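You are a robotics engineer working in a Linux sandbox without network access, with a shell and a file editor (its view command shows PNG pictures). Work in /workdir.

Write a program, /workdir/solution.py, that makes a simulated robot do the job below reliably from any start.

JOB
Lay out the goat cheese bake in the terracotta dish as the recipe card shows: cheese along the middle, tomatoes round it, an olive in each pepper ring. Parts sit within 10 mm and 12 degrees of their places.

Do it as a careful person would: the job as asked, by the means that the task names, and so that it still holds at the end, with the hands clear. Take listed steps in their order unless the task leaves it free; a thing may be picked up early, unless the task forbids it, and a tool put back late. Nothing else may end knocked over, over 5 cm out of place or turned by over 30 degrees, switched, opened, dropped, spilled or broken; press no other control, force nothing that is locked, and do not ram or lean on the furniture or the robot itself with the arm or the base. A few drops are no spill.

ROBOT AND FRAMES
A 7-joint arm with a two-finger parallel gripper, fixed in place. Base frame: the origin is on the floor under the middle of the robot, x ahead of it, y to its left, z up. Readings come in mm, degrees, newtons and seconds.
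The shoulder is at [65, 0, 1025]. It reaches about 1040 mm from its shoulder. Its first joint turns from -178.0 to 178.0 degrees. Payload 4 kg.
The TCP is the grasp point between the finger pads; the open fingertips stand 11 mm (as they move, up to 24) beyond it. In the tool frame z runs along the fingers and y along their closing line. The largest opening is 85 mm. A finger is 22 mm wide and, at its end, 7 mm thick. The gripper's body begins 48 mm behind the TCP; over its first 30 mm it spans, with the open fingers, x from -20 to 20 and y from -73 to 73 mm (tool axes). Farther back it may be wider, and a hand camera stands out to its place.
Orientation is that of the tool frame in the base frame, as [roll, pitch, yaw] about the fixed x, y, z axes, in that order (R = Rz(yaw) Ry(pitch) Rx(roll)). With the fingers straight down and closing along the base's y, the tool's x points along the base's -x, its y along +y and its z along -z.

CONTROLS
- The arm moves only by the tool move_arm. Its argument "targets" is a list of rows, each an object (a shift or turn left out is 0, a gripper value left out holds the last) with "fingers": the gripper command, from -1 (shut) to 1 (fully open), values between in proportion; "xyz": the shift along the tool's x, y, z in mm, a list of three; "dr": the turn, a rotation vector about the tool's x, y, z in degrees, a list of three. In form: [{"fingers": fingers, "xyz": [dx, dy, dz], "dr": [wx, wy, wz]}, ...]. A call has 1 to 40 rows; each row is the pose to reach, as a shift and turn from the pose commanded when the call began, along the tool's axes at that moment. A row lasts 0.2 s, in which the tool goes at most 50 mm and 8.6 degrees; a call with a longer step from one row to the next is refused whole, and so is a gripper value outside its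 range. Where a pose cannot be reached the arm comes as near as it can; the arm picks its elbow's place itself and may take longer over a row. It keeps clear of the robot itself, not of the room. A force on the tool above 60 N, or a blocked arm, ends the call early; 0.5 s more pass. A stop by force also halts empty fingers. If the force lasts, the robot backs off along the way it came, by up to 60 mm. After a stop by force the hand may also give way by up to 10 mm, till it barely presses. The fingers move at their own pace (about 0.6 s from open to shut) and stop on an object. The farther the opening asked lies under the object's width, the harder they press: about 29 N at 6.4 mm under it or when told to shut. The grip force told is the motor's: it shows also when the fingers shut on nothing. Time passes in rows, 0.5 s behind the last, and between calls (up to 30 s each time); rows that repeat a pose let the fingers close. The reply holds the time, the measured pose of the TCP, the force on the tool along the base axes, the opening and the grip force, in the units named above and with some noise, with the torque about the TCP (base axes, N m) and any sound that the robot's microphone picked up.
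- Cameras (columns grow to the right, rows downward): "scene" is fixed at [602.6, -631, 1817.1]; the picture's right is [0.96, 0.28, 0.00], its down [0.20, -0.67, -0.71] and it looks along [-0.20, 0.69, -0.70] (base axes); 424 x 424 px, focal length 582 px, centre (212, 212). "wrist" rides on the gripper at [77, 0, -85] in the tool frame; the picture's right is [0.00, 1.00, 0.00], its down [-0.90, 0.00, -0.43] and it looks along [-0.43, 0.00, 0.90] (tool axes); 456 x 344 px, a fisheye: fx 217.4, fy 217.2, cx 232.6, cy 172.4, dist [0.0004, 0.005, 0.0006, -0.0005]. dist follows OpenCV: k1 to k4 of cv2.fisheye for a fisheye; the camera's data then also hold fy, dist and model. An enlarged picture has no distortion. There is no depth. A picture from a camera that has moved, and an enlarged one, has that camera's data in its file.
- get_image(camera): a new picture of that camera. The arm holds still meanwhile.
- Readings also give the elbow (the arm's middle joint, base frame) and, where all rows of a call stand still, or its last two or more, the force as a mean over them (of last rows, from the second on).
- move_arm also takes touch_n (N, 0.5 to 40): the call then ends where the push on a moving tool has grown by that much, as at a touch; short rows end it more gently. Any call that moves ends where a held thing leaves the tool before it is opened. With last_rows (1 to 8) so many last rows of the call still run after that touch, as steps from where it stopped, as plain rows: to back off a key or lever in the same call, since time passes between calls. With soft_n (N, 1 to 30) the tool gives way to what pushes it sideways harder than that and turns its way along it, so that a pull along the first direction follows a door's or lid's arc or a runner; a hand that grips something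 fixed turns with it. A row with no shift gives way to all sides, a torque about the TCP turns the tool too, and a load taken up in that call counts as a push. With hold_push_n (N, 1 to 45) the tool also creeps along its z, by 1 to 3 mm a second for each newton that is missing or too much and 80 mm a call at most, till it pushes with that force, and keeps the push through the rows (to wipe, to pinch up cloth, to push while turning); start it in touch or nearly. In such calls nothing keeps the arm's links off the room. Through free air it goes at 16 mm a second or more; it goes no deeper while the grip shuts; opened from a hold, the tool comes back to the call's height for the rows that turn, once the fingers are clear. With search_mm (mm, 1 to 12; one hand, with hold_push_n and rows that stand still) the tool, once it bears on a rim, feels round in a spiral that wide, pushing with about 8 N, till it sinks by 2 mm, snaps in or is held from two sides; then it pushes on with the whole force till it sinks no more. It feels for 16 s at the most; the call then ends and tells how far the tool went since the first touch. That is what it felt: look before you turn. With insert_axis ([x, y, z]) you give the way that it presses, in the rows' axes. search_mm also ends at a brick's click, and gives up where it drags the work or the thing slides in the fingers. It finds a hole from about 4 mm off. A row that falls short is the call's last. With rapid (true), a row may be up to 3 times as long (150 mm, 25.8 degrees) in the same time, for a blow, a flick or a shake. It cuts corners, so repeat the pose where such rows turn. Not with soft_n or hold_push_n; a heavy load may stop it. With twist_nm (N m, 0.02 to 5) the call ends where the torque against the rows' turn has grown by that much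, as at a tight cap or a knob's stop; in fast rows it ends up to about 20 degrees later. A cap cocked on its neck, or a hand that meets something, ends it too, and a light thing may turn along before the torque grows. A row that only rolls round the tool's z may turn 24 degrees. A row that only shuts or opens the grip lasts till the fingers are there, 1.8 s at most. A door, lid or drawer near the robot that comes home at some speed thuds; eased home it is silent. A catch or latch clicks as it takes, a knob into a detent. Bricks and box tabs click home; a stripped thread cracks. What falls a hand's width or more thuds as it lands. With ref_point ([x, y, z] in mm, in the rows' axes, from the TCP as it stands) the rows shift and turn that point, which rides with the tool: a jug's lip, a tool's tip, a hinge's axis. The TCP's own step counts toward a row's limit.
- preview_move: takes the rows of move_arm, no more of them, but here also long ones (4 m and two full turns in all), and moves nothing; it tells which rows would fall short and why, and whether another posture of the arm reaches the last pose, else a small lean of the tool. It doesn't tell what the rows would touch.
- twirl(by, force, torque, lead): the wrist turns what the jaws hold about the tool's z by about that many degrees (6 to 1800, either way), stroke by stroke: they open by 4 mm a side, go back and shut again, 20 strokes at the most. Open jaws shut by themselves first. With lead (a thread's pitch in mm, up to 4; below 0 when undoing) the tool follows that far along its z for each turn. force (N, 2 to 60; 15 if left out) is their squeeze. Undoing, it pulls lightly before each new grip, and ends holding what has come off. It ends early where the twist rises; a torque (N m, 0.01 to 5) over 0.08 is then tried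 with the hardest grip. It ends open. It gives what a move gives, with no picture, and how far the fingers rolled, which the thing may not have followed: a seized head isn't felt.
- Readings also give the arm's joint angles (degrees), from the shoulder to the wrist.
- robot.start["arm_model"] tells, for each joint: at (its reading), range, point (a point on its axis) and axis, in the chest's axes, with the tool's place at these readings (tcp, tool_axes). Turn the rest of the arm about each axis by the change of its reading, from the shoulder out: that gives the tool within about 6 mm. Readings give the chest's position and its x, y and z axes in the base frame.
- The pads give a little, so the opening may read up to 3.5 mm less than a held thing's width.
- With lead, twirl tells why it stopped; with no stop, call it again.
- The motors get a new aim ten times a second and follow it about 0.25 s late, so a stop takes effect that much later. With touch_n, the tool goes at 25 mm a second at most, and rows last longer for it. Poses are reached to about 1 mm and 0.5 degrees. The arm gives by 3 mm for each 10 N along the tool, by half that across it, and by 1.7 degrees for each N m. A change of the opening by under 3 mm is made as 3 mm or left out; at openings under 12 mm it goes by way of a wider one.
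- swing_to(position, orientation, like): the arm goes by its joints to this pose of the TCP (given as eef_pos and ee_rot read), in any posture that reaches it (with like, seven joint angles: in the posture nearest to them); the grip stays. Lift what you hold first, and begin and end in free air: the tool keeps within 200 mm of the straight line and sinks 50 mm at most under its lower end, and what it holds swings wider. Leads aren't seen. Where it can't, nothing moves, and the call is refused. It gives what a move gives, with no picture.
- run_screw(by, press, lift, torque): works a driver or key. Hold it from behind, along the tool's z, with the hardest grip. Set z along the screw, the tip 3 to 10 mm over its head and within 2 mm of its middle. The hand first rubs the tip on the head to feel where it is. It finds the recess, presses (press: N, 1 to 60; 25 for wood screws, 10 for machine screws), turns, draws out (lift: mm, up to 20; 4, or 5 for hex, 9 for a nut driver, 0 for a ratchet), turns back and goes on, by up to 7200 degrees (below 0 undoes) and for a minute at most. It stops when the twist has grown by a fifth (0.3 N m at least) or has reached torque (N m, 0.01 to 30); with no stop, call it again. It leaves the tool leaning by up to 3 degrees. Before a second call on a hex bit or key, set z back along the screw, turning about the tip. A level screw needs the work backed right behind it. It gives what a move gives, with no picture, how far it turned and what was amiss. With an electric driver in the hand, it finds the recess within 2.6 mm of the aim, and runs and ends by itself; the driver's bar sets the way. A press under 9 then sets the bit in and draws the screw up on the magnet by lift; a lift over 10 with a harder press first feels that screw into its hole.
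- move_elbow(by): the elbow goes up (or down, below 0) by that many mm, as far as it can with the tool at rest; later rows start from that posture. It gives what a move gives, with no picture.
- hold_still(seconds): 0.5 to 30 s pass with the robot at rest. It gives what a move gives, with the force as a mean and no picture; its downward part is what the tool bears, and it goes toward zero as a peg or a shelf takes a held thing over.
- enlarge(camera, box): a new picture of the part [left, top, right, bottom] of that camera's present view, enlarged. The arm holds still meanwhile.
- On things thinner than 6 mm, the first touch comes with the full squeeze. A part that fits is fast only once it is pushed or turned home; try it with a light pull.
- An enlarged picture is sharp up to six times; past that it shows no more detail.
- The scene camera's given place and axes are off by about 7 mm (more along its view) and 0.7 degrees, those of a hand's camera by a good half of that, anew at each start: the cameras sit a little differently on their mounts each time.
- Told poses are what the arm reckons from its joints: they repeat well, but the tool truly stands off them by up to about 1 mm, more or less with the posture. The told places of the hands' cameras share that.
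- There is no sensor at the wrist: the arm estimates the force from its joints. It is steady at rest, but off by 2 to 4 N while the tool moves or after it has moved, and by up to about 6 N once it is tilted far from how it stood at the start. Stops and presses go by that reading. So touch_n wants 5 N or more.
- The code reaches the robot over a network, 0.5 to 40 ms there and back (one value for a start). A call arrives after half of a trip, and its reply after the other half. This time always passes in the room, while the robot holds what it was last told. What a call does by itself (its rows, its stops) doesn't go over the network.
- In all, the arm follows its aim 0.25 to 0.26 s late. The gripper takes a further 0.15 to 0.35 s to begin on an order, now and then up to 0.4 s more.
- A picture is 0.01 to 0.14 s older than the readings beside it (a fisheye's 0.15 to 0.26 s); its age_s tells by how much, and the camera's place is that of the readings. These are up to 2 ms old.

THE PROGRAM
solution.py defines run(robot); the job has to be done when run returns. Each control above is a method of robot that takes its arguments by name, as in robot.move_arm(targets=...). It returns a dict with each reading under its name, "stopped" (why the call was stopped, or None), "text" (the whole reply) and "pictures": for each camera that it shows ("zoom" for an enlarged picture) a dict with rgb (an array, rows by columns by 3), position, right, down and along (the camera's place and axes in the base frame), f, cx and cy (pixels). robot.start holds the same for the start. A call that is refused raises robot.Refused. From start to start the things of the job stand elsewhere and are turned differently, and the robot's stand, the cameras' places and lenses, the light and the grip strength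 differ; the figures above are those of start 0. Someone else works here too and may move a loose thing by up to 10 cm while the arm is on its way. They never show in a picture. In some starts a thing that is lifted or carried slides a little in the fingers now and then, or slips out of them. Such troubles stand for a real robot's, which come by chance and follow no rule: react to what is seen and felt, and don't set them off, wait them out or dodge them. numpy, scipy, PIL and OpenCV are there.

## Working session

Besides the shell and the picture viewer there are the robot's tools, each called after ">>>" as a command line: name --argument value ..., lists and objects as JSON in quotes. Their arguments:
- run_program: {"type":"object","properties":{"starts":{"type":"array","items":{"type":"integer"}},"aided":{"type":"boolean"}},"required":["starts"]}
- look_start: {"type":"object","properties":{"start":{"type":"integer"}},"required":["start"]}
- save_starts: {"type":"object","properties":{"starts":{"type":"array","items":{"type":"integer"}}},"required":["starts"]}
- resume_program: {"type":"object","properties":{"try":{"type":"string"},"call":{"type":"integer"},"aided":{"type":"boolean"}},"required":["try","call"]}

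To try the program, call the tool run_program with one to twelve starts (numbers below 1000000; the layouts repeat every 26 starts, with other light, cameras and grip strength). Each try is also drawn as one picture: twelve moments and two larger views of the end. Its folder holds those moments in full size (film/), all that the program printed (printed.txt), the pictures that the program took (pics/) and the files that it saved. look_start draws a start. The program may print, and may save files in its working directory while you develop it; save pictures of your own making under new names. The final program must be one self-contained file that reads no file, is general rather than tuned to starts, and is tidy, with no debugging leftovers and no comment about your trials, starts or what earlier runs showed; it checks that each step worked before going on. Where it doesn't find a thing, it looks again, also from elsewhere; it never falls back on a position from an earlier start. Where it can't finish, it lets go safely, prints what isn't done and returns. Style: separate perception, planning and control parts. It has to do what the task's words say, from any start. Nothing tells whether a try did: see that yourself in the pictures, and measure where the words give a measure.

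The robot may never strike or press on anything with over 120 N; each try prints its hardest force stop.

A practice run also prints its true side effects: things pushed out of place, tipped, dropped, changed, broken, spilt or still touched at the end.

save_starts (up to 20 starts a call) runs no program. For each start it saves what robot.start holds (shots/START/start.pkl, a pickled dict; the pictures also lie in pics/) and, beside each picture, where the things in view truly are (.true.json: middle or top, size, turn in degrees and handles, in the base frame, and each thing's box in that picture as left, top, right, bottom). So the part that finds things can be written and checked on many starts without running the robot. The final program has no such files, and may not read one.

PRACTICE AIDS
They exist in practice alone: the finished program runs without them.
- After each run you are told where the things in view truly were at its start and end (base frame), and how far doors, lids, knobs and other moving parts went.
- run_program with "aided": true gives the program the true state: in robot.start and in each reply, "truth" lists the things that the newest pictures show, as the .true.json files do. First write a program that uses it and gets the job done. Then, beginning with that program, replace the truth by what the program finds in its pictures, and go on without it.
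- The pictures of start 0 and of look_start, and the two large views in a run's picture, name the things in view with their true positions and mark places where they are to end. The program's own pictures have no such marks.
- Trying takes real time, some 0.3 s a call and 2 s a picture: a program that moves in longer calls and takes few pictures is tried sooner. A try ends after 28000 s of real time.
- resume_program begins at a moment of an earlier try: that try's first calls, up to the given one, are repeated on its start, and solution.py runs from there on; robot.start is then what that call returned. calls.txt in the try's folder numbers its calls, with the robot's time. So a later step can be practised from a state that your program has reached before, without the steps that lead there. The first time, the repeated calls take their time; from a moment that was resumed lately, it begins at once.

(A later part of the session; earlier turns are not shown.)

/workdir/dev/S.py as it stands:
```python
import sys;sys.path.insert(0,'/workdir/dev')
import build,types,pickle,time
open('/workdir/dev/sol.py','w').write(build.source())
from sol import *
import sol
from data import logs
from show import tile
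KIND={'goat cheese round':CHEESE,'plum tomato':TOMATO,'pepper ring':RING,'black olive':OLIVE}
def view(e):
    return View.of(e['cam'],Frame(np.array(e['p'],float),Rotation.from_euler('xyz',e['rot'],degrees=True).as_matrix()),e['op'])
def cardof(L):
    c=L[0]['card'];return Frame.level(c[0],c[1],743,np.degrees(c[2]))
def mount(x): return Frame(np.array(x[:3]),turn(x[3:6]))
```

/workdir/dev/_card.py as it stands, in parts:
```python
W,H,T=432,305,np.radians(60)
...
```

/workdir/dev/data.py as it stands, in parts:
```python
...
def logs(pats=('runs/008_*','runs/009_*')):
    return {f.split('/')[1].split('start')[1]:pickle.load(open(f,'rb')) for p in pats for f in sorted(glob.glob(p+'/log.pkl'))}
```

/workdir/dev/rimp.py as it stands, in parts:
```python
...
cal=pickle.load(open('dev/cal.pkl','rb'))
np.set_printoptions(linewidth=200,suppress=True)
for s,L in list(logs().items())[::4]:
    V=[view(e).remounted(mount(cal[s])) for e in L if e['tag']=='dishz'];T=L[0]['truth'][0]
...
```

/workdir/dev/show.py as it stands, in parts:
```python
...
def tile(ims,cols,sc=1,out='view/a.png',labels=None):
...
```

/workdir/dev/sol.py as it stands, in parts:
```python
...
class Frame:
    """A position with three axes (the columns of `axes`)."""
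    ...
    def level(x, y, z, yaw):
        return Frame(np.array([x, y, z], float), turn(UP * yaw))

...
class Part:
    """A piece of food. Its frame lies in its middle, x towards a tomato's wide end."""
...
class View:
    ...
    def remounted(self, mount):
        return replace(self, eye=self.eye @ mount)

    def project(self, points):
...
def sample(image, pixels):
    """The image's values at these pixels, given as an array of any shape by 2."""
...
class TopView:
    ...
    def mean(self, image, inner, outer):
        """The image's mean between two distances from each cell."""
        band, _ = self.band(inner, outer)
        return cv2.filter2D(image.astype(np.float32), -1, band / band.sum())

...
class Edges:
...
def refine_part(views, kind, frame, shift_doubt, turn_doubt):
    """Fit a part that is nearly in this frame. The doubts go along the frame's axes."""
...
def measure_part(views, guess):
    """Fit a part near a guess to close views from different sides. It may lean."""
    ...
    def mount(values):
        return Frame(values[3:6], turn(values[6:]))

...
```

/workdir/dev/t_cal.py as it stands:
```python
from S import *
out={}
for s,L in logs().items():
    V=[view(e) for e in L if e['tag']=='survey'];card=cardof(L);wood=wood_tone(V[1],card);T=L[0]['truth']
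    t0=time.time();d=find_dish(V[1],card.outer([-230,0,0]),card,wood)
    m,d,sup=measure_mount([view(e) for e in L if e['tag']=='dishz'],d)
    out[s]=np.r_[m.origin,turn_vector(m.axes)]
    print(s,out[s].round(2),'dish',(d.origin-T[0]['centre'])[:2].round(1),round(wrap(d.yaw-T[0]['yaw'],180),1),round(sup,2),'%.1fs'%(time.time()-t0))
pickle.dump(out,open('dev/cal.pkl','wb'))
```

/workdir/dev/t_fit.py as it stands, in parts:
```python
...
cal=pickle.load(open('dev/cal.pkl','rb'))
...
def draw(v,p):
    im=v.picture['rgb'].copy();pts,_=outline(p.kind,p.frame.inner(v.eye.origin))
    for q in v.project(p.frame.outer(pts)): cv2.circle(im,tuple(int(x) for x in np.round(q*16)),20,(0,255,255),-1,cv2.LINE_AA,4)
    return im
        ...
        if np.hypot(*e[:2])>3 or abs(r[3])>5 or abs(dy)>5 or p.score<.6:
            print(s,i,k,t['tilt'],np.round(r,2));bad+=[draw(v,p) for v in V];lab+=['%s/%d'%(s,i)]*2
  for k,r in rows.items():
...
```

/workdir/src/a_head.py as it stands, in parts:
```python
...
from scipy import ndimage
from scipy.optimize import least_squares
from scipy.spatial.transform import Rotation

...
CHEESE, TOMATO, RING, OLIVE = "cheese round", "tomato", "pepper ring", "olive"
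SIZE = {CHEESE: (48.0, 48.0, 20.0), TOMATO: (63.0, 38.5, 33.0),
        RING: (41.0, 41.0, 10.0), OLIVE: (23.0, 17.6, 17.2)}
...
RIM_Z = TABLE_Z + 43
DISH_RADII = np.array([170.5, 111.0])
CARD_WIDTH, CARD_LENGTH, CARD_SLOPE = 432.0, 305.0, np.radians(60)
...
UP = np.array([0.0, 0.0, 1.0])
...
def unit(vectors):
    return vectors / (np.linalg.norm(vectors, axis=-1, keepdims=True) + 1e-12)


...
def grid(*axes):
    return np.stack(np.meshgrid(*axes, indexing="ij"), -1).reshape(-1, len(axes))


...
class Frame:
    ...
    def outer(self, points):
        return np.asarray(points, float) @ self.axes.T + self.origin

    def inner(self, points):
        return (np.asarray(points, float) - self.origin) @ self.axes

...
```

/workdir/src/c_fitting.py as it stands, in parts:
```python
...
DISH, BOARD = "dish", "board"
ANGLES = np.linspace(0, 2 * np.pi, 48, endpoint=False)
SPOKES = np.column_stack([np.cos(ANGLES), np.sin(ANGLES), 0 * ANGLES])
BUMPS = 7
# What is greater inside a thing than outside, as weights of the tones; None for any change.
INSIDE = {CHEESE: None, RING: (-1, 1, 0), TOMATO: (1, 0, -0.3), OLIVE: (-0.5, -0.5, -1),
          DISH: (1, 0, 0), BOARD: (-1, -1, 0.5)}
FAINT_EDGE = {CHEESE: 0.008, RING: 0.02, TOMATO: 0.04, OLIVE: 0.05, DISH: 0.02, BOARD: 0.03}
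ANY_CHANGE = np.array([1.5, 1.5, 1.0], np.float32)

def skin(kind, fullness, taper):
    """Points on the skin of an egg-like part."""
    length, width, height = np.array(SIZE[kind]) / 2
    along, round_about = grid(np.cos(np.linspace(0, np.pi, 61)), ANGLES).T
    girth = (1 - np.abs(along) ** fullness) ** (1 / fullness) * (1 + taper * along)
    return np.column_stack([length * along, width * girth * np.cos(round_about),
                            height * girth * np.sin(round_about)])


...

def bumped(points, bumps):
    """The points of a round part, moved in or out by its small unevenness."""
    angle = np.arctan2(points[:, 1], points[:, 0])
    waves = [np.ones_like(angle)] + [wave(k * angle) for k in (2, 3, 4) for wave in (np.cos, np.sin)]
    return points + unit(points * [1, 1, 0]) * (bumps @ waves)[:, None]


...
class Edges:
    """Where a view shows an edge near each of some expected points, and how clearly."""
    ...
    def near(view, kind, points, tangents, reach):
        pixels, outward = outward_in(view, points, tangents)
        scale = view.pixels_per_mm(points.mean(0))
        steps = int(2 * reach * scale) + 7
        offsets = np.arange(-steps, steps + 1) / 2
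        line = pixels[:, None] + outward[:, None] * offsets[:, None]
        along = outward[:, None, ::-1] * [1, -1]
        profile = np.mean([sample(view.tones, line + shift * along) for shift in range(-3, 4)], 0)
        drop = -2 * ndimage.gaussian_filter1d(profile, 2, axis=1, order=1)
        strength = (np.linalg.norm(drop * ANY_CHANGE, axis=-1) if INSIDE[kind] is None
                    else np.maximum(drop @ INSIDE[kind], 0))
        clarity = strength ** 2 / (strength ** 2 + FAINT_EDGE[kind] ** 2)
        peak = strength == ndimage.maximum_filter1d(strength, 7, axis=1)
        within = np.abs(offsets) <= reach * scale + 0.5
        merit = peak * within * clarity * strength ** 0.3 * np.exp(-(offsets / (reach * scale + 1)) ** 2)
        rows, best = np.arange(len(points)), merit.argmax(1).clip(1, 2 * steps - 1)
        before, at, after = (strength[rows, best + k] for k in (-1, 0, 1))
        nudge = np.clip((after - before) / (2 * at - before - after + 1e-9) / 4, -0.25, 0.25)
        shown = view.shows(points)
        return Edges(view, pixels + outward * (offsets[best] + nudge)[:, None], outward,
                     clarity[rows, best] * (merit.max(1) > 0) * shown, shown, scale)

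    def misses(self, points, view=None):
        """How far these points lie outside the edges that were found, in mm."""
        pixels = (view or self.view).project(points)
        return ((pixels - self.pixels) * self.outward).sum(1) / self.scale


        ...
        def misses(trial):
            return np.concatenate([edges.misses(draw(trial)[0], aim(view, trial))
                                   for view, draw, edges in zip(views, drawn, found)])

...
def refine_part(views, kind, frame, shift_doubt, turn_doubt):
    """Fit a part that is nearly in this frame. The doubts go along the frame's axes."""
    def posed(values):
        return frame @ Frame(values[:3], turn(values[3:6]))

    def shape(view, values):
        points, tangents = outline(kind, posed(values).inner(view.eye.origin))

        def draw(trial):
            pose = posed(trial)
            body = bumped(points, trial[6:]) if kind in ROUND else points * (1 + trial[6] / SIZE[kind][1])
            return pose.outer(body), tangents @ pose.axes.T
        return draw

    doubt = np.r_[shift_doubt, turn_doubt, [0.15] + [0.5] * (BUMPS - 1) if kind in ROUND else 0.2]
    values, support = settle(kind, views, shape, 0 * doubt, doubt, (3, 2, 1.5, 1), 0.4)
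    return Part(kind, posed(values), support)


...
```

```bash
cd /workdir && python3 - <<'EOF'
s=open('src/c_fitting.py').read()
s=s.replace("""        rows, best = np.arange""","""        if kind == DISH:  # the gloss on the rim makes a second edge, a little farther in
            merit *= np.exp(offsets / scale / 3.5)
        rows, best = np.arange""")
open('src/c_fitting.py','w').write(s)
s=open('src/a_head.py').read()
s=s.replace("[170.5, 111.0]","[169.8, 110.7]")
open('src/a_head.py','w').write(s)
s=open('dev/t_fit.py').read()
s=s.replace("print(s,i,k,t['tilt'],np.round(r,2));","len(bad)<24 and print(s,i,k,t['tilt'],np.round(r,2));")
open('dev/t_fit.py','w').write(s)
s=open('dev/S.py').read()
s+="np.set_printoptions(linewidth=200,suppress=True)\n"
open('dev/S.py','w').write(s)
EOF
python3 dev/t_cal.py && python3 dev/t_fit.py
```

```text
12 [-2.85 -0.49  5.06  0.26 -0.32  0.24] dish [-1.2  0.5] -0.6 0.83 0.3s
18 [ 2.37 -5.07  5.01  0.05 -0.04 -0.63] dish [-0.7  0.2] 0.7 0.79 0.2s
19 [ 2.28 -2.93  4.99 -0.09  0.01  0.25] dish [-0.4  1.4] 0.2 0.8 0.2s
9 [-0.15 -3.18  7.14  0.06 -0.61  0.45] dish [0.6 0. ] -0.9 0.86 0.2s
10 [-1.8  -1.98  6.16  0.17  0.16 -0.98] dish [-0.5  0.3] 0.9 0.65 0.2s
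14 [-4.68 -2.68  5.69 -0.09  0.47 -0.13] dish [ 0.8 -0.1] -0.2 0.77 0.2s
17 [ 2.87  1.26 10.69  0.05 -0.08 -0.55] dish [ 0.4 -1. ] 0.9 0.93 0.2s
20 [ 1.69 -3.84  5.18  0.33 -0.12  0.12] dish [1.  1.2] -0.4 0.7 0.2s
22 [ 1.35 -4.43 -3.72 -0.02  0.1  -0.59] dish [ 1.1 -0.2] 0.6 0.89 0.2s
25 [-3.55 -2.31  4.07 -0.33 -0.46 -0.18] dish [-0.3 -0.9] -0.1 0.76 0.2s
4 [-2.79 -6.18 -2.76 -0.17  0.24 -0.45] dish [-1.   0.3] 0.7 0.76 0.2s
5 [-2.67 -2.77  5.32 -0.04 -0.06  0.15] dish [0.4 0.4] -0.2 0.89 0.2s
12 0 tomato 0 [ 1.73 -1.51  2.16  0.03  7.8   0.44  0.3  12.  ]
12 1 tomato 0 [ -0.59  -1.65   0.16   0.02 169.67   0.5    0.31  12.  ]
12 3 pepper ring 0 [-0.97  0.06  0.63 10.65  0.    0.74  0.43 12.  ]
12 5 pepper ring 0 [-0.93  0.66  0.77  8.78  0.    0.79  0.44 12.  ]
12 9 cheese round 0 [-0.81  0.63  2.85  6.56  0.    0.88  0.38 12.  ]
18 0 tomato 0 [ 0.54 -2.11  3.    0.05 -5.38  0.47  0.21 18.  ]
18 1 tomato 0 [ 0.9  -1.51  2.66  0.02 -6.6   0.45  0.22 18.  ]
18 4 cheese round 0 [ 0.8   0.02  1.78  5.22  0.    0.87  0.55 18.  ]
18 8 cheese round 0 [ 0.99 -0.2   1.65  5.05  0.    0.88  0.45 18.  ]
18 9 pepper ring 0 [ 0.05  0.57  1.21  5.51  0.    0.8   0.65 18.  ]
19 1 tomato 0 [ 1.71 -1.13  3.47  0.02  3.46  0.53  0.29 19.  ]
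19 2 pepper ring 0 [ 0.69 -1.22  2.64  7.84  0.    0.82  0.67 19.  ]
cheese round 
 med [0.04 0.19 3.53 3.07 0.   0.87 0.4 ] 
 std [0.52 1.   1.19 3.31 0.   0.04 0.07] 
 min [-0.96 -1.94  1.41 -8.11  0.    0.78  0.34] 
 max [0.99 2.91 7.45 6.56 0.   0.93 0.59]
tomato 
 med [ 0.48 -0.7   2.9   0.05  0.52  0.5   0.23] 
 std [ 1.11  1.73  1.99  0.03 70.59  0.06  0.04] 
 min [  -1.81   -2.34   -0.75    0.01 -176.97    0.43    0.21] 
 max [  1.91   4.08   7.79   0.14 169.71   0.63   0.32]
pepper ring 
 med [-0.11  0.23  1.65  6.96  0.    0.76  0.49] 
 std [0.63 0.93 1.09 3.14 0.   0.05 0.1 ] 
 min [-1.03 -1.68 -0.07  2.25  0.    0.67  0.41] 
 max [ 1.4   2.46  4.14 14.21  0.    0.83  0.68]
olive 
 med [0.1  0.3  2.32 0.02 0.53 0.75 0.15] 
 std [ 0.44  0.85  0.89 20.54  3.92  0.1   0.04] 
 min [  -0.91   -1.9     0.85 -124.98   -8.56    0.55    0.14] 
 max [ 1.01  2.08  4.25  0.04 15.24  0.91  0.25]
4 [-0.2  0.1  3.5]; 5 [ 0.8 -0.4  2.1]; 9 [-0.2 -0.4  3.9]; 10 [-0.3  0.3  1.8]; 12 [-0.5  0.5  2.1]; 14 [0.1 0.  2.3]; 17 [-0.2  1.7  1.4]; 18 [0.6 0.  2.3]; 19 [ 0.6 -1.2  3.6]; 20 [ 0.4 -0.1  3.4]; 22 [-0.1  1.7  2.3]; 25 [-0.   0.7  2.7]; 
```

```bash
cd /workdir && cat > dev/t_over.py <<'EOF'
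from t_fit import *
LL=logs();out=[]
for s,i in eval(sys.argv[1]):
    E=[e for e in LL[str(s)] if e.get('obj')==i and e['tag'] in 'AB'];t=E[0]['thing'];k=KIND[t['name']]
    V=[view(e).remounted(mount(cal[str(s)])) for e in E];X=np.array(t['centre'])
    p=measure_part(V,Part(k,Frame.level(*X[:2],746+SIZE[k][2]/2,0)))
    for v in V:
        im=draw(v,p);c=v.project(p.centre).astype(int);h={TOMATO:150,CHEESE:120,RING:100,OLIVE:70}[k];c=np.clip(c,h,456-h)
        out.append(cv2.resize(np.clip(im[c[1]-h:c[1]+h,c[0]-h:c[0]+h]*1.4,0,255).astype(np.uint8),(450,450),interpolation=cv2.INTER_CUBIC))
tile(out,4)
EOF
python3 dev/t_over.py "[(12,0),(18,1),(12,3),(19,2),(12,9),(18,5)]"
```

```text
(no output)
```

View /workdir/view/a.png

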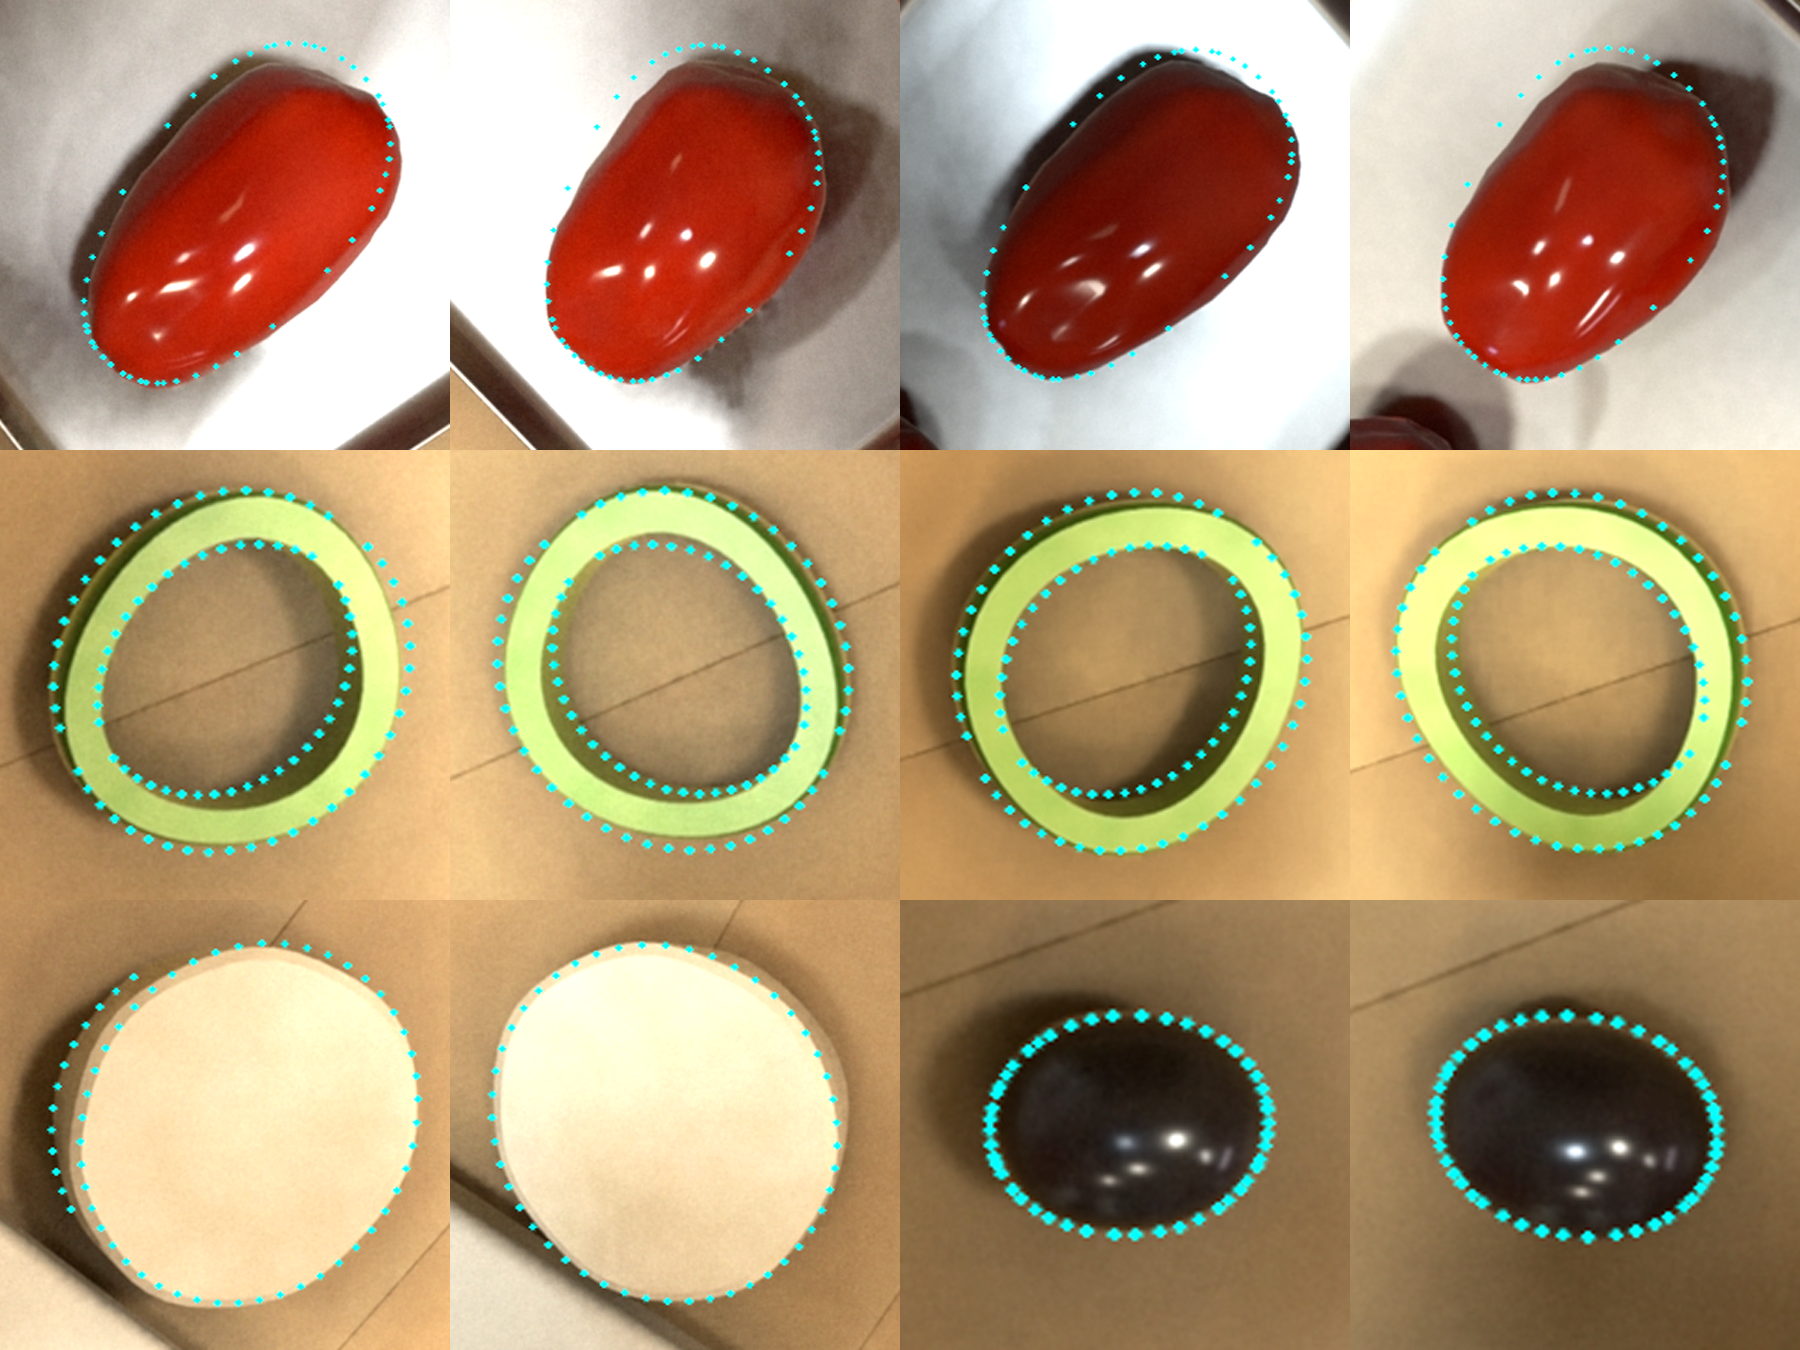

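```bash
cd /workdir && python3 - <<'EOF'
s=open('src/c_fitting.py').read()
a=s.index('def skin(');b=s.index('def bumped')
s=s[:a]+'''def skin(kind, left, right):
    """Points on the skin of an oblong part. `left` and `right` give how far it reaches to
    either side, at even steps round its outline from the front end to the back."""
    length, width, height = SIZE[kind]
    steps, round_about = grid(np.linspace(0, np.pi, 61), ANGLES).T
    left, right = (CubicSpline(np.linspace(0, np.pi, len(side) + 2), [0, *side, 0])(steps)
                   for side in (left, right))
    girth = (left + right) / 2
    return np.column_stack([length / 2 * np.cos(steps),
                            (left - right) / 2 + girth * np.cos(round_about),
                            girth * height / width * np.sin(round_about)])


SKINS = {TOMATO: skin(TOMATO, [9, 15, 18, 19, 17, 13, 7], [9, 15, 18, 19, 17, 13, 7]),
         OLIVE: skin(OLIVE, [4.5, 7.7, 8.8, 7.7, 4.5], [4.5, 7.7, 8.8, 7.7, 4.5])}

# The edges of the round parts: radius, height, +1 for an outer edge or -1 for a hole, and
# between which slopes of the view onto the wall there (above 0 from outside) they show.
CIRCLES = {CHEESE: [(23.6, 9.0, 1, -9, 0), (23.0, 9.6, 1, 0, 9), (23.6, -9.0, 1, 0.1, 9)],
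           RING: [(19.7, 5.0, 1, -9, 9), (15.9, 5.0, -1, -9, 9)]}


def outline(kind, eye):
    """The edges of a part that show from `eye`: points and their anticlockwise tangents,
    all in the part's own frame."""
    if kind in SKINS:
        toward = unit(eye)
        side = unit(np.cross(toward, [0.6, 0.8, 0.01]))
        outward = SPOKES[:, :2] @ np.array([side, np.cross(toward, side)])
        seen = SKINS[kind] / (np.linalg.norm(eye) - SKINS[kind] @ toward)[:, None]
        return SKINS[kind][(seen @ outward.T).argmax(0)], np.cross(toward, outward)
    points, tangents = [], []
    for radius, height, sense, low, high in CIRCLES[kind]:
        slope = (SPOKES @ eye - radius) / abs(eye[2])
        spokes = SPOKES[(slope > low) & (slope <= high)]
        points.append(radius * spokes + height * UP)
        tangents.append(sense * np.cross(UP, spokes))
    return np.concatenate(points), np.concatenate(tangents)


'''+s[b:]
s=s.replace("RING: (-1, 1, 0), TOMATO: (1, 0, -0.3)","RING: (-1, 1, 0.5), TOMATO: (1, 0, -0.6)")
s=s.replace("[0.15] + [0.5] * (BUMPS - 1)","[0.2] + [0.7] * (BUMPS - 1)")
open('src/c_fitting.py','w').write(s)
s=open('src/a_head.py').read()
s=s.replace("from scipy.optimize import least_squares\n","from scipy.interpolate import CubicSpline\n")
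open('src/a_head.py','w').write(s)
EOF
cat > dev/tomfit.py <<'EOF'
from t_fit import *
from scipy.optimize import least_squares
LL=logs();data=[]
off={}
for s,L in LL.items():
    es=[]
    for i in range(11):
        E=[e for e in L if e.get('obj')==i and e['tag'] in 'AB'];t=E[0]['thing']
        if KIND[t['name']]!=OLIVE: continue
        V=[view(e).remounted(mount(cal[s])) for e in E];X=np.array(t['centre'])
        es.append(V[0].tool.axes.T@(measure_part(V,Part(OLIVE,Frame.level(*X,0))).centre-X))
    for e in L:
        if e['tag'] in 'AB' and KIND[e['thing']['name']]==TOMATO:
            v=view(e).remounted(mount(cal[s]));t=e['thing'];X=np.array(t['centre'])+[0,0,.4]+v.tool.axes@np.median(es,0)
            data.append((v,Frame.level(*X,t['yaw'])))
x=np.array([9, 15, 18, 19, 17, 13, 7]*2+[63,33.]);x0=x.copy()
def setx(x): sol.SIZE[TOMATO]=(x[14],38.5,x[15]);return skin(TOMATO,x[:7],x[7:14])
for reach in (5,4,3,2,1.5,1.5):
    sk=sol.SKINS[TOMATO]=setx(x);obs=[]
    for v,f in data:
        p,t=outline(TOMATO,f.inner(v.eye.origin));idx=[np.abs(sk-q).sum(1).argmin() for q in p]
        obs.append((idx,Edges.near(v,TOMATO,f.outer(p),t@f.axes.T,reach)))
    def res(x):
        sk=setx(x);return np.concatenate([e.misses(f.outer(sk[i]))*e.weights for (v,f),(i,e) in zip(data,obs)]+[(x-x0)*.2])
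    r=least_squares(res,x,loss='soft_l1',f_scale=.4);x=r.x;print(x.round(1),np.median(abs(r.fun)).round(2))
EOF
python3 dev/tomfit.py; python3 dev/t_fit.py ring;  python3 dev/t_fit.py chee
```

```text
[ 8.8 16.  18.6 18.8 17.3 13.9  8.3  8.3 15.  18.3 18.5 16.2 13.6  8.7 61.3 34.3] 0.61
[ 8.  16.6 18.6 18.7 17.3 13.9  8.3  8.3 15.  18.3 18.5 16.2 13.4  8.9 61.3 34.7] 0.56
[ 7.5 16.7 18.3 18.8 17.2 13.9  8.3  8.3 15.  18.2 18.5 16.2 13.3  8.8 61.3 35.4] 0.54
[ 7.3 16.8 18.  18.7 17.2 13.9  8.3  8.2 15.  18.2 18.5 16.1 13.2  8.6 61.3 36. ] 0.5
[ 7.2 16.8 17.7 18.5 17.3 13.9  8.3  8.  14.9 18.2 18.5 16.1 13.2  8.5 61.3 37. ] 0.43
[ 7.1 16.7 17.7 18.5 17.3 13.9  8.3  8.  14.9 18.2 18.5 16.  13.2  8.4 61.4 37.3] 0.43
12 3 pepper ring 0 [-0.46  0.3   3.62  4.86  0.    0.53  0.66 12.  ]
12 4 pepper ring 0 [-0.13  0.5   3.03  5.58  0.    0.61  0.52 12.  ]
12 5 pepper ring 0 [-1.02  0.86  2.23  6.28  0.    0.64  0.47 12.  ]
18 7 pepper ring 27 [-0.11 -0.68  7.05 -9.28  0.    0.59  0.45 18.  ]
18 9 pepper ring 0 [-0.6   0.74  2.54 11.96  0.    0.63  0.53 18.  ]
18 10 pepper ring 0 [-0.76  0.61  3.88 21.17  0.    0.55  0.59 18.  ]
19 2 pepper ring 0 [ 1.35 -1.12  2.8   6.16  0.    0.6   0.43 19.  ]
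19 4 pepper ring 34 [ 0.88 -1.11  6.07 -6.39  0.    0.56  0.62 19.  ]
19 6 pepper ring 0 [-0.48 -1.13  3.46 19.35  0.    0.53  0.42 19.  ]
9 2 pepper ring 0 [-0.66  0.07  4.91  6.79  0.    0.53  0.43  9.  ]
9 3 pepper ring 0 [ 0.08 -0.7   3.3   8.03  0.    0.55  0.54  9.  ]
9 9 pepper ring 24 [-0.22 -0.46  4.75 -0.7   0.    0.57  0.44  9.  ]
pepper ring 
 med [-0.12  0.54  3.45  6.1   0.    0.59  0.52] 
 std [0.67 0.89 1.41 8.18 0.   0.04 0.14] 
 min [ -1.41  -1.13   1.94 -21.11   0.     0.53   0.42] 
 max [ 1.35  2.16  8.3  21.17  0.    0.65  0.95]
4 [-0.4  0.4  4.4]; 5 [ 0.6 -0.3  2.3]; 9 [-0.2 -0.5  4.8]; 10 [-0.5  0.9  2.8]; 12 [-0.5  0.5  3. ]; 14 [0.3 0.1 4. ]; 17 [-0.5  1.5  2.9]; 18 [-0.6  0.6  3.9]; 19 [ 0.9 -1.1  3.5]; 20 [ 0.7 -0.2  3.3]; 22 [0.2 1.9 3.4]; 25 [-0.1  1.2  3.2]; 9 7 cheese round 18 [-0.3  -1.79  8.32 -5.14  0.    0.87  0.57  9.  ]
14 2 cheese round 0 [ 0.27 -0.46  2.66  5.19  0.    0.89  0.54 14.  ]
14 3 cheese round 0 [-0.47 -0.08  4.16  5.33  0.    0.88  0.57 14.  ]
14 7 cheese round 0 [-0.48  0.28  3.27  5.85  0.    0.89  0.56 14.  ]
20 8 cheese round 0 [-0.17  0.25  3.99  6.7   0.    0.85  0.54 20.  ]
25 6 cheese round 0 [-1.22  0.99  3.28  5.29  0.    0.83  0.55 25.  ]
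25 7 cheese round 0 [-0.47  0.41  2.95  6.29  0.    0.89  0.53 25.  ]
25 8 cheese round 0 [-1.05  1.47  4.09  6.43  0.    0.89  0.5  25.  ]
cheese round 
 med [-0.2   0.19  3.54  3.94  0.    0.86  0.54] 
 std [0.57 1.03 1.38 3.02 0.   0.03 0.06] 
 min [-1.22 -1.85  0.6  -5.14  0.    0.79  0.4 ] 
 max [1.07 2.95 8.32 6.7  0.   0.92 0.61]
4 [0.  0.2 3.1]; 5 [ 0.8 -0.4  3.3]; 9 [-0.3 -0.8  3.9]; 10 [-0.6 -0.   2.9]; 12 [-0.5  0.8  2.9]; 14 [-0.5 -0.1  3.3]; 17 [-0.3  1.7  5.2]; 18 [0.7 0.2 2.5]; 19 [ 0.1 -1.3  4.5]; 20 [0.8 0.2 3.6]; 22 [0.1 1.7 3.6]; 25 [-1.   1.   3.3]; 
```

```bash
cd /workdir && cat > dev/t_rect.py <<'EOF'
from t_fit import *
LL=logs();out=[]
def rect(v,f,h,z,n=300):
    g=np.linspace(-h,h,n);X,Y=np.meshgrid(g,-g);P=f.outer(np.stack([X,Y,0*X+z],-1))
    im=sample(v.picture['rgb'],v.project(P)).astype(float);im=np.clip(im*1.3,0,255)
    for k in range(-int(h/10),int(h/10)+1):
        j=int(round((k*10+h)/(2*h)*(n-1)));im[j,::4]=(0,255,255);im[::4,j]=(0,255,255)
    return im
for k,h,z in((TOMATO,40,0),(RING,26,5),(CHEESE,32,10)):
  for s in ('12','4','19') if k!=TOMATO else ('12','4','19','25','17','9'):
    L=LL[s];E=[e for e in L if e['tag'] in 'AB' and KIND[e['thing']['name']]==k and e['thing']['tilt']==0][:2]
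    for e in E:
        v=view(e).remounted(mount(cal[s]));t=e['thing'];out.append(rect(v,Frame.level(*(np.array(t['centre'])-[0,0,2]),t['yaw']),h,z))
tile(out,6)
EOF
python3 dev/t_rect.py
```

```text
(no output)
```

View /workdir/view/a.png

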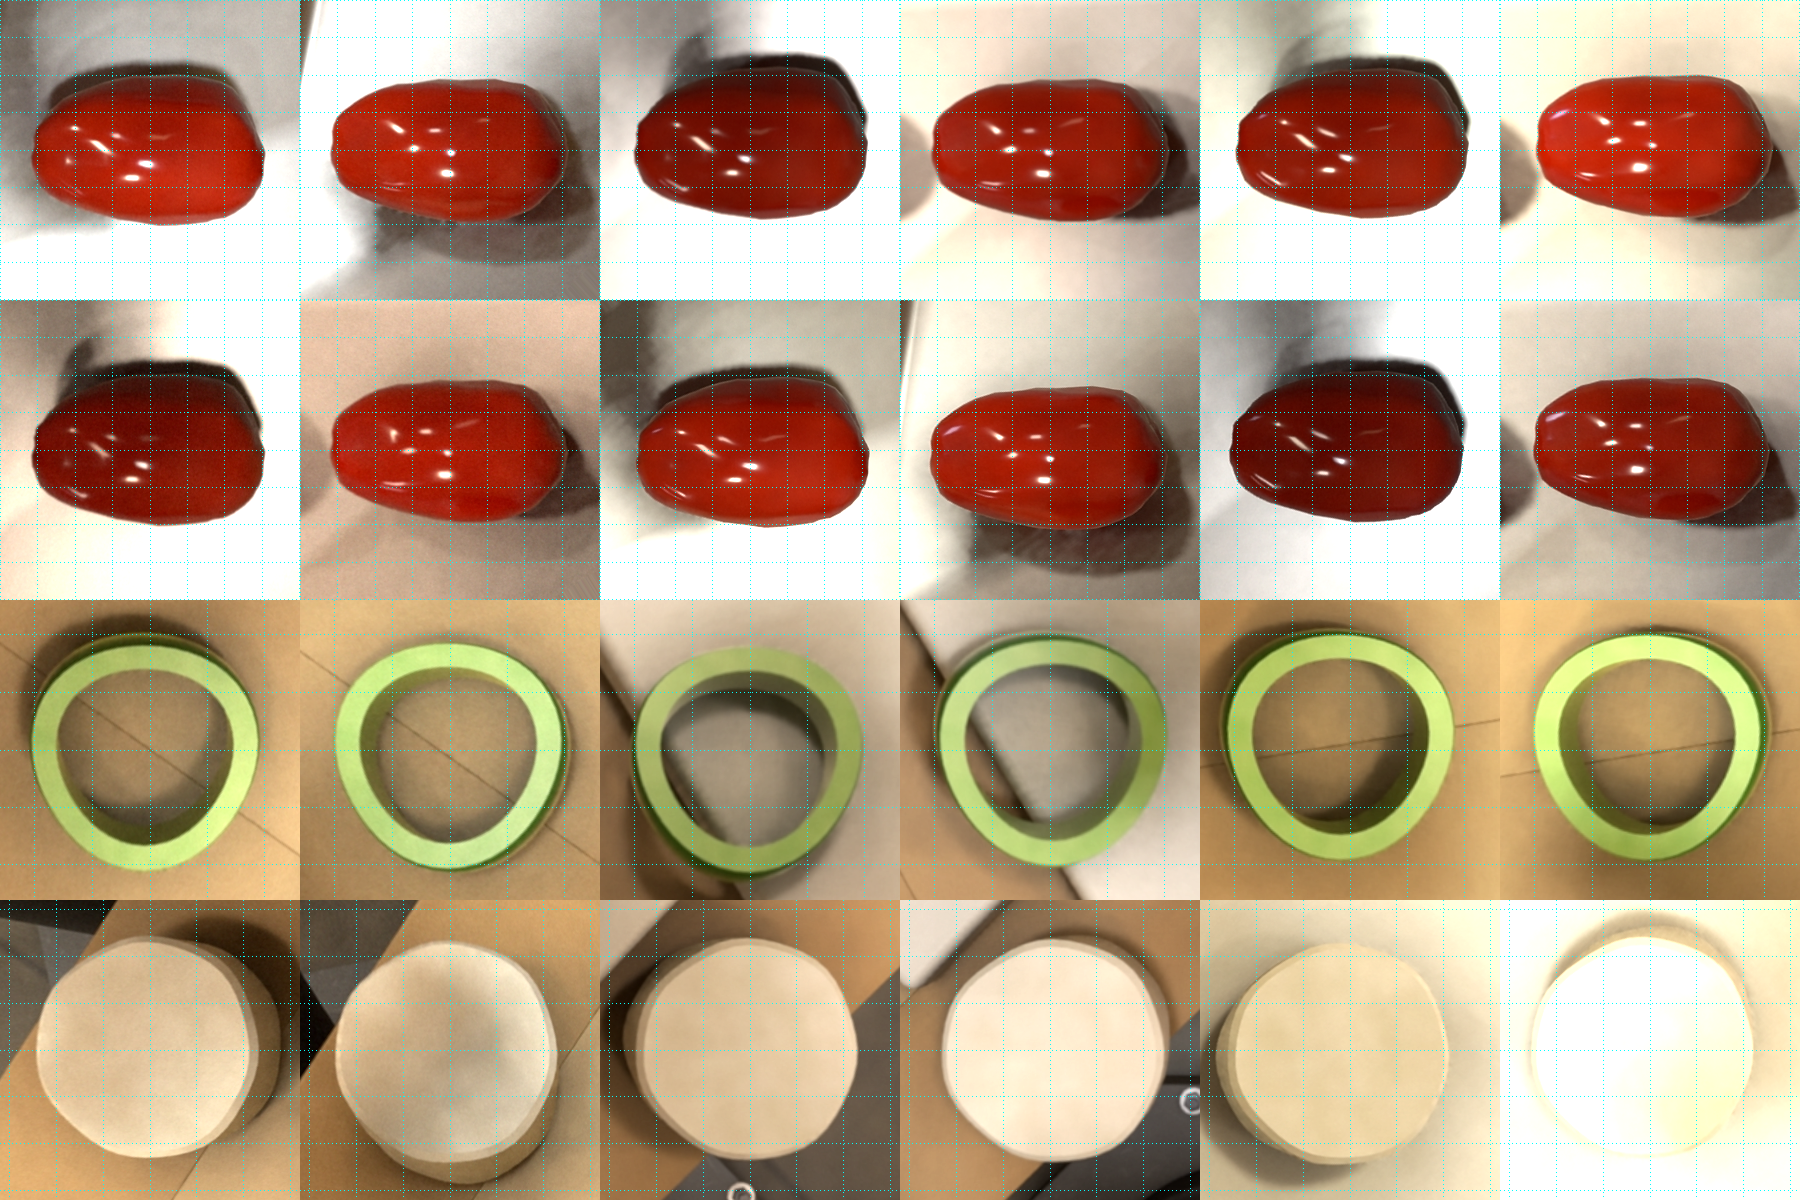

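```bash
cd /workdir && python3 - <<'EOF'
s=open('src/c_fitting.py').read()
s=s.replace("[(19.7, 5.0, 1, -9, 9), (15.9, 5.0, -1, -9, 9)]","[(19.4, 5.0, 1, -9, 9), (15.1, 5.0, -1, -9, 9)]")
s=s.replace("[(23.6, 9.0, 1, -9, 0), (23.0, 9.6, 1, 0, 9), (23.6, -9.0, 1, 0.1, 9)]","[(23.6, 8.5, 1, -9, 0), (22.4, 10, 1, 0, 9), (23.6, -8.5, 1, 0.1, 9)]")
s=s.replace("TOMATO: (1, 0, -0.6)","TOMATO: (1, 0, -0.2)")
open('src/c_fitting.py','w').write(s)
EOF
python3 dev/tomfit.py | tail -2; python3 dev/t_fit.py ring;  python3 dev/t_fit.py chee
```

```text
[ 6.5 16.5 18.1 18.7 17.3 13.9  8.4  8.1 14.9 18.2 18.5 16.  13.2  8.5 61.2 36.7] 0.44
[ 6.4 16.6 17.8 18.5 17.2 13.9  8.4  8.1 14.9 18.2 18.5 16.  13.2  8.4 61.2 37.2] 0.43
18 9 pepper ring 0 [ 0.02  0.77  2.83  5.02  0.    0.7   1.06 18.  ]
18 10 pepper ring 0 [ 0.25  0.09  3.85  7.73  0.    0.68  0.71 18.  ]
9 9 pepper ring 24 [ 0.05 -0.77  4.15 -9.09  0.    0.7   0.95  9.  ]
10 9 pepper ring 0 [-0.76  1.28  3.15  8.08  0.    0.7   0.99 10.  ]
17 8 pepper ring 0 [-0.8   0.27  3.29  7.97  0.    0.64  0.85 17.  ]
20 7 pepper ring 24 [ 0.84 -0.15  3.8  -5.42  0.    0.68  0.68 20.  ]
25 9 pepper ring 31 [  0.39   1.31   6.04 -10.75   0.     0.7    0.8   25.  ]
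4 6 pepper ring 0 [-0.14  0.54  4.61  7.24  0.    0.75  0.76  4.  ]
5 4 pepper ring 0 [ 1.23 -0.23  1.86  5.54  0.    0.69  0.86  5.  ]
pepper ring 
 med [0.02 0.31 3.15 2.14 0.   0.7  0.85] 
 std [0.65 0.86 0.9  4.05 0.   0.05 0.13] 
 min [ -0.94  -1.61   1.63 -10.75   0.     0.62   0.51] 
 max [1.43 2.25 6.04 8.08 0.   0.84 1.14]
4 [-0.2  0.3  4.5]; 5 [ 1.  -0.2  2.8]; 9 [ 0.  -0.6  4.2]; 10 [-0.7  0.8  3.1]; 12 [-0.7  0.4  2.3]; 14 [ 0.  -0.1  3. ]; 17 [-0.7  1.2  3.3]; 18 [0.  0.1 3.4]; 19 [ 1.2 -1.4  3. ]; 20 [ 0.8 -0.1  3.5]; 22 [-0.4  1.6  3.1]; 25 [0.4 1.  3.5]; 12 2 cheese round 0 [-0.43  0.45  2.27  5.93  0.    0.84  0.53 12.  ]
12 7 cheese round 0 [-0.69  1.01  3.29  6.13  0.    0.8   0.53 12.  ]
18 4 cheese round 0 [ 0.05  0.03  3.22  5.12  0.    0.85  0.6  18.  ]
18 8 cheese round 0 [ 0.56 -0.12  2.56  5.12  0.    0.87  0.59 18.  ]
19 7 cheese round 0 [ 0.53 -1.2   4.9   6.04  0.    0.74  0.61 19.  ]
19 10 cheese round 21 [-0.55 -0.34  6.12 -5.59  0.    0.85  0.58 19.  ]
9 10 cheese round 17 [-0.68  0.08  4.38 -5.01  0.    0.86  0.56  9.  ]
17 2 cheese round 0 [-0.69  1.64  1.99  5.2   0.    0.82  0.42 17.  ]
17 5 cheese round 0 [-0.69  1.89  5.87  5.51  0.    0.75  0.39 17.  ]
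17 10 cheese round 18 [-0.11  2.45  4.07 -5.19  0.    0.79  0.46 17.  ]
22 8 cheese round 0 [-0.07  0.98  2.73  5.28  0.    0.84  0.38 22.  ]
25 6 cheese round 0 [-1.    0.8   2.52  5.15  0.    0.84  0.4  25.  ]
cheese round 
 med [-0.21  0.17  3.34  2.38  0.    0.84  0.52] 
 std [0.55 1.   1.3  3.91 0.   0.04 0.1 ] 
 min [-1.   -1.89  0.21 -6.34  0.    0.74  0.37] 
 max [ 1.21  2.96  6.13 10.25  0.    0.93  0.83]
4 [-0.4  0.3  3.4]; 5 [ 0.7 -0.4  4.3]; 9 [-0.3 -0.8  4.4]; 10 [-0.4 -0.1  2.3]; 12 [-0.7  0.9  3.3]; 14 [ 0.  -0.   2.8]; 17 [-0.7  1.9  4.1]; 18 [0.1 0.  3.2]; 19 [ 0.2 -1.2  4.9]; 20 [0.9 0.1 2.8]; 22 [-0.2  1.8  4.4]; 25 [-0.8  0.8  2.5]; 
```

```bash
cd /workdir && cat > dev/t_dbg.py <<'EOF'
from t_fit import *
LL=logs();out=[]
last=[]
om=Edges.misses
def mm(self,points,view=None):
    r=om(self,points,view);last.append((self,points,r));del last[:-2];return r
Edges.misses=mm
for s,i in eval(sys.argv[1]):
    E=[e for e in LL[str(s)] if e.get('obj')==i and e['tag'] in 'AB'];t=E[0]['thing'];k=KIND[t['name']]
    V=[view(e).remounted(mount(cal[str(s)])) for e in E];X=np.array(t['centre'])
    p=measure_part(V,Part(k,Frame.level(*X[:2],746+SIZE[k][2]/2,0)))
    p=refine_part(V,k,p.frame,[5]*3,[10,10,.01] if k in ROUND else [.5,.5,10]);print(p.score,p.frame.tilt)
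    for e,pts,r in last:
        v=e.view;c=v.project(p.centre).astype(int);h={TOMATO:150,CHEESE:120,RING:100,OLIVE:70}[k];c=np.clip(c,h,456-h)
        im=cv2.resize(np.clip(v.picture['rgb'][c[1]-h:c[1]+h,c[0]-h:c[0]+h]*1.3,0,255).astype(np.uint8),(600,600),interpolation=cv2.INTER_CUBIC)
        for Q,col in((v.project(pts),(0,0,255)),(e.pixels,(255,0,255))):
            for q in (Q-c+h+.5)*300/h-.5: cv2.circle(im,tuple(int(x) for x in np.round(q*16)),30,col,-1,cv2.LINE_AA,4)
        out.append(im);print(e.weights.mean().round(2),r.std().round(2),e.scale)
tile(out,2)
EOF
python3 dev/t_dbg.py "[(18,10),(12,0)]"
```

```text
0.6829865201191408 7.957096867338347
0.91 0.61 3.4712181117074286
0.87 0.68 3.4833663147520975
0.5107969968450415 0.1483140867448853
0.61 0.82 3.359068644337637
0.73 0.75 3.374247509436144
```

View /workdir/view/a.png

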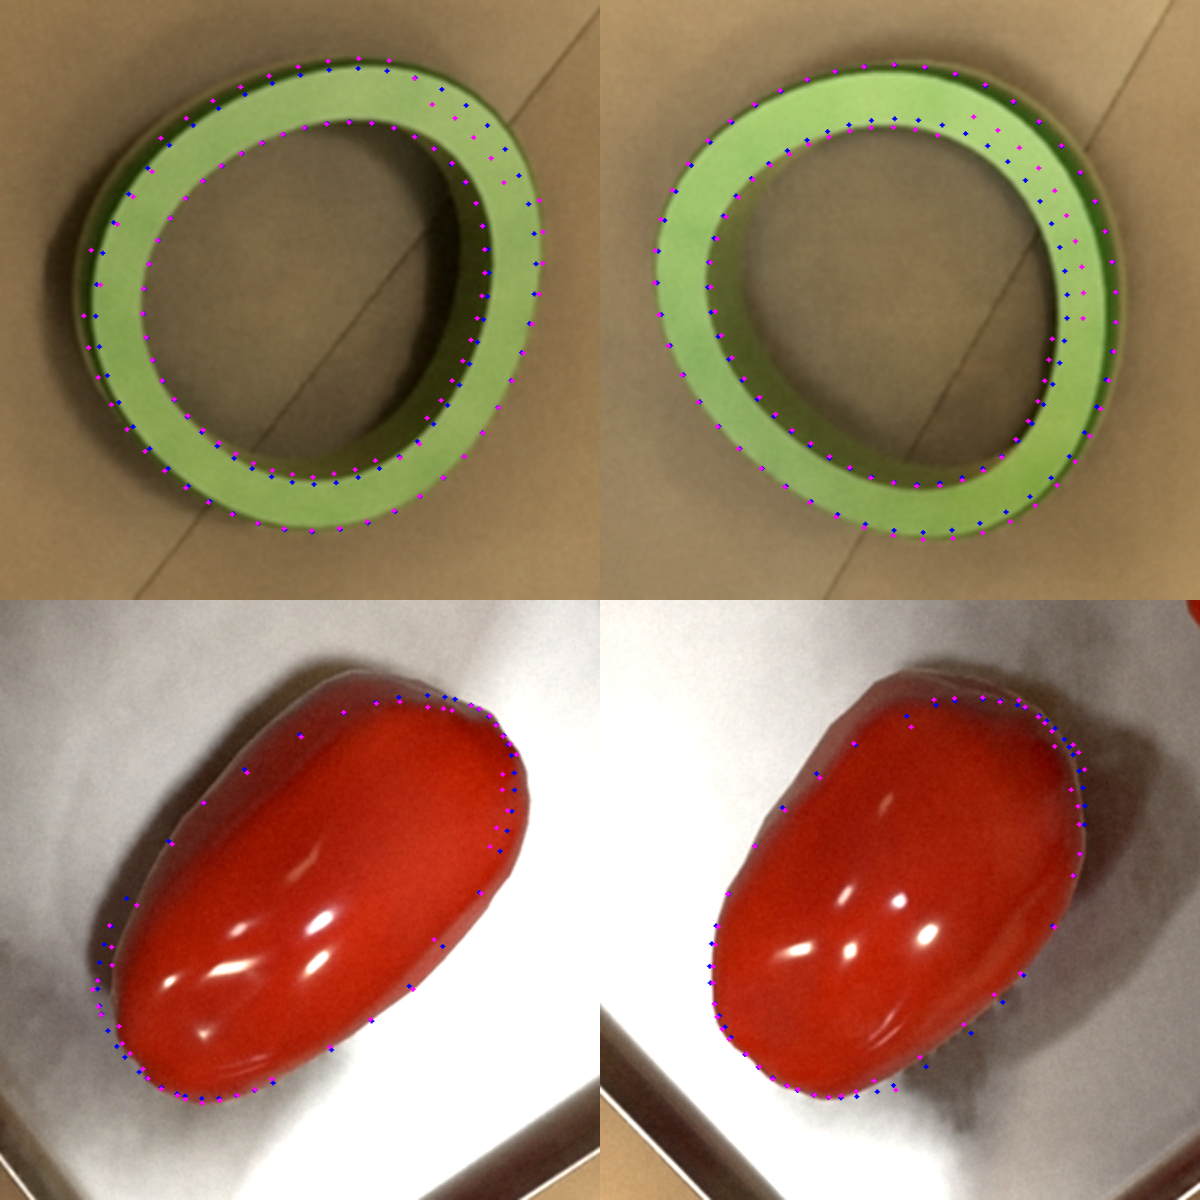

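```bash
cd /workdir && python3 - <<'EOF'
s=open('src/c_fitting.py').read()
s=s.replace("RING: (-1, 1, 0.5)","RING: None")
s=s.replace("RING: 0.02,","RING: 0.04,")
s=s.replace("[9, 15, 18, 19, 17, 13, 7], [9, 15, 18, 19, 17, 13, 7]","[6.4, 16.6, 18.3, 19, 17.5, 13.9, 8.4], [8.1, 14.9, 18.5, 19, 16.2, 13.2, 8.4]")
s=s.replace("TOMATO: (1, 0, -0.2)","TOMATO: (1, 0, -0.5)")
s=s.replace("(3, 2, 1.5, 1), 0.4)","(2.5, 2.5, 2, 1.5, 1), 0.4)")
open('src/c_fitting.py','w').write(s)
EOF
python3 dev/t_fit.py ring;  python3 dev/t_fit.py toma | tail -7
```

```text
12 4 pepper ring 0 [ 0.08 -1.12  4.94 14.59  0.    0.77  0.66 12.  ]
9 2 pepper ring 0 [-0.3  -0.3   3.46  8.35  0.    0.8   0.81  9.  ]
9 9 pepper ring 24 [ 0.12 -0.75  3.4  -5.87  0.    0.73  0.62  9.  ]
10 4 pepper ring 0 [-1.83 -1.12  6.73 15.15  0.    0.75  0.53 10.  ]
14 6 pepper ring 0 [-0.96  0.88  4.77  8.33  0.    0.77  0.53 14.  ]
17 3 pepper ring 0 [-1.01  1.13  2.33 10.13  0.    0.77  0.56 17.  ]
17 7 pepper ring 0 [-2.02 -0.32  5.69 17.74  0.    0.76  0.56 17.  ]
17 8 pepper ring 0 [ 0.27  2.73  4.53 14.07  0.    0.82  0.55 17.  ]
4 2 pepper ring 0 [-1.03 -0.61  4.49  7.26  0.    0.8   0.61  4.  ]
4 5 pepper ring 0 [-1.33 -1.32  6.99 16.12  0.    0.75  0.66  4.  ]
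4 6 pepper ring 0 [-1.3  -1.09  7.49 16.47  0.    0.74  0.58  4.  ]
5 2 pepper ring 0 [ 0.98  0.3   2.23 10.06  0.    0.79  0.77  5.  ]
pepper ring 
 med [ 0.08 -0.01  2.93  1.33  0.    0.85  0.62] 
 std [0.82 1.07 1.42 6.01 0.   0.07 0.14] 
 min [-2.02 -1.57  1.95 -5.87  0.    0.73  0.48] 
 max [ 1.26  2.73  7.49 17.74  0.    0.97  0.88]
4 [-1.3 -1.1  7. ]; 5 [ 1.  -0.4  2.3]; 9 [ 0.1 -0.4  3.4]; 10 [-0.1  0.1  2.4]; 12 [-1.   0.   2.4]; 14 [-0.2  0.6  2.7]; 17 [-1.   1.1  4.5]; 18 [0.1 0.1 2.6]; 19 [ 1.  -1.5  3.1]; 20 [ 0.8 -0.1  3.2]; 22 [-0.2  1.7  2.7]; 25 [0.2 1.  3.1]; 4 1 tomato 0 [-0.16 -0.89  4.    0.04 -1.14  0.55  0.25  4.  ]
tomato 
 med [0.   0.12 2.5  0.06 0.25 0.68 0.26] 
 std [ 1.53  1.45  1.26  0.04 35.49  0.09  0.03] 
 min [  -6.02   -0.89   -0.48    0.02 -176.62    0.39    0.25] 
 max [1.66 5.93 4.66 0.16 3.6  0.76 0.36]
4 [ 0.3 -0.8  3.9]; 5 [-0.2  0.5  2.6]; 9 [-0.2 -0.5  3.5]; 10 [-0.1 -0.2  3.6]; 12 [-1.   0.1  3.3]; 14 [0.5 0.  2.4]; 17 [-4.1  4.2 -0.1]; 18 [1.2 0.5 2.6]; 19 [ 1.4 -0.6  3.1]; 20 [0.9 1.1 2.6]; 22 [-0.7  2.2  1.4]; 25 [0.4 0.3 1.9]; 
```

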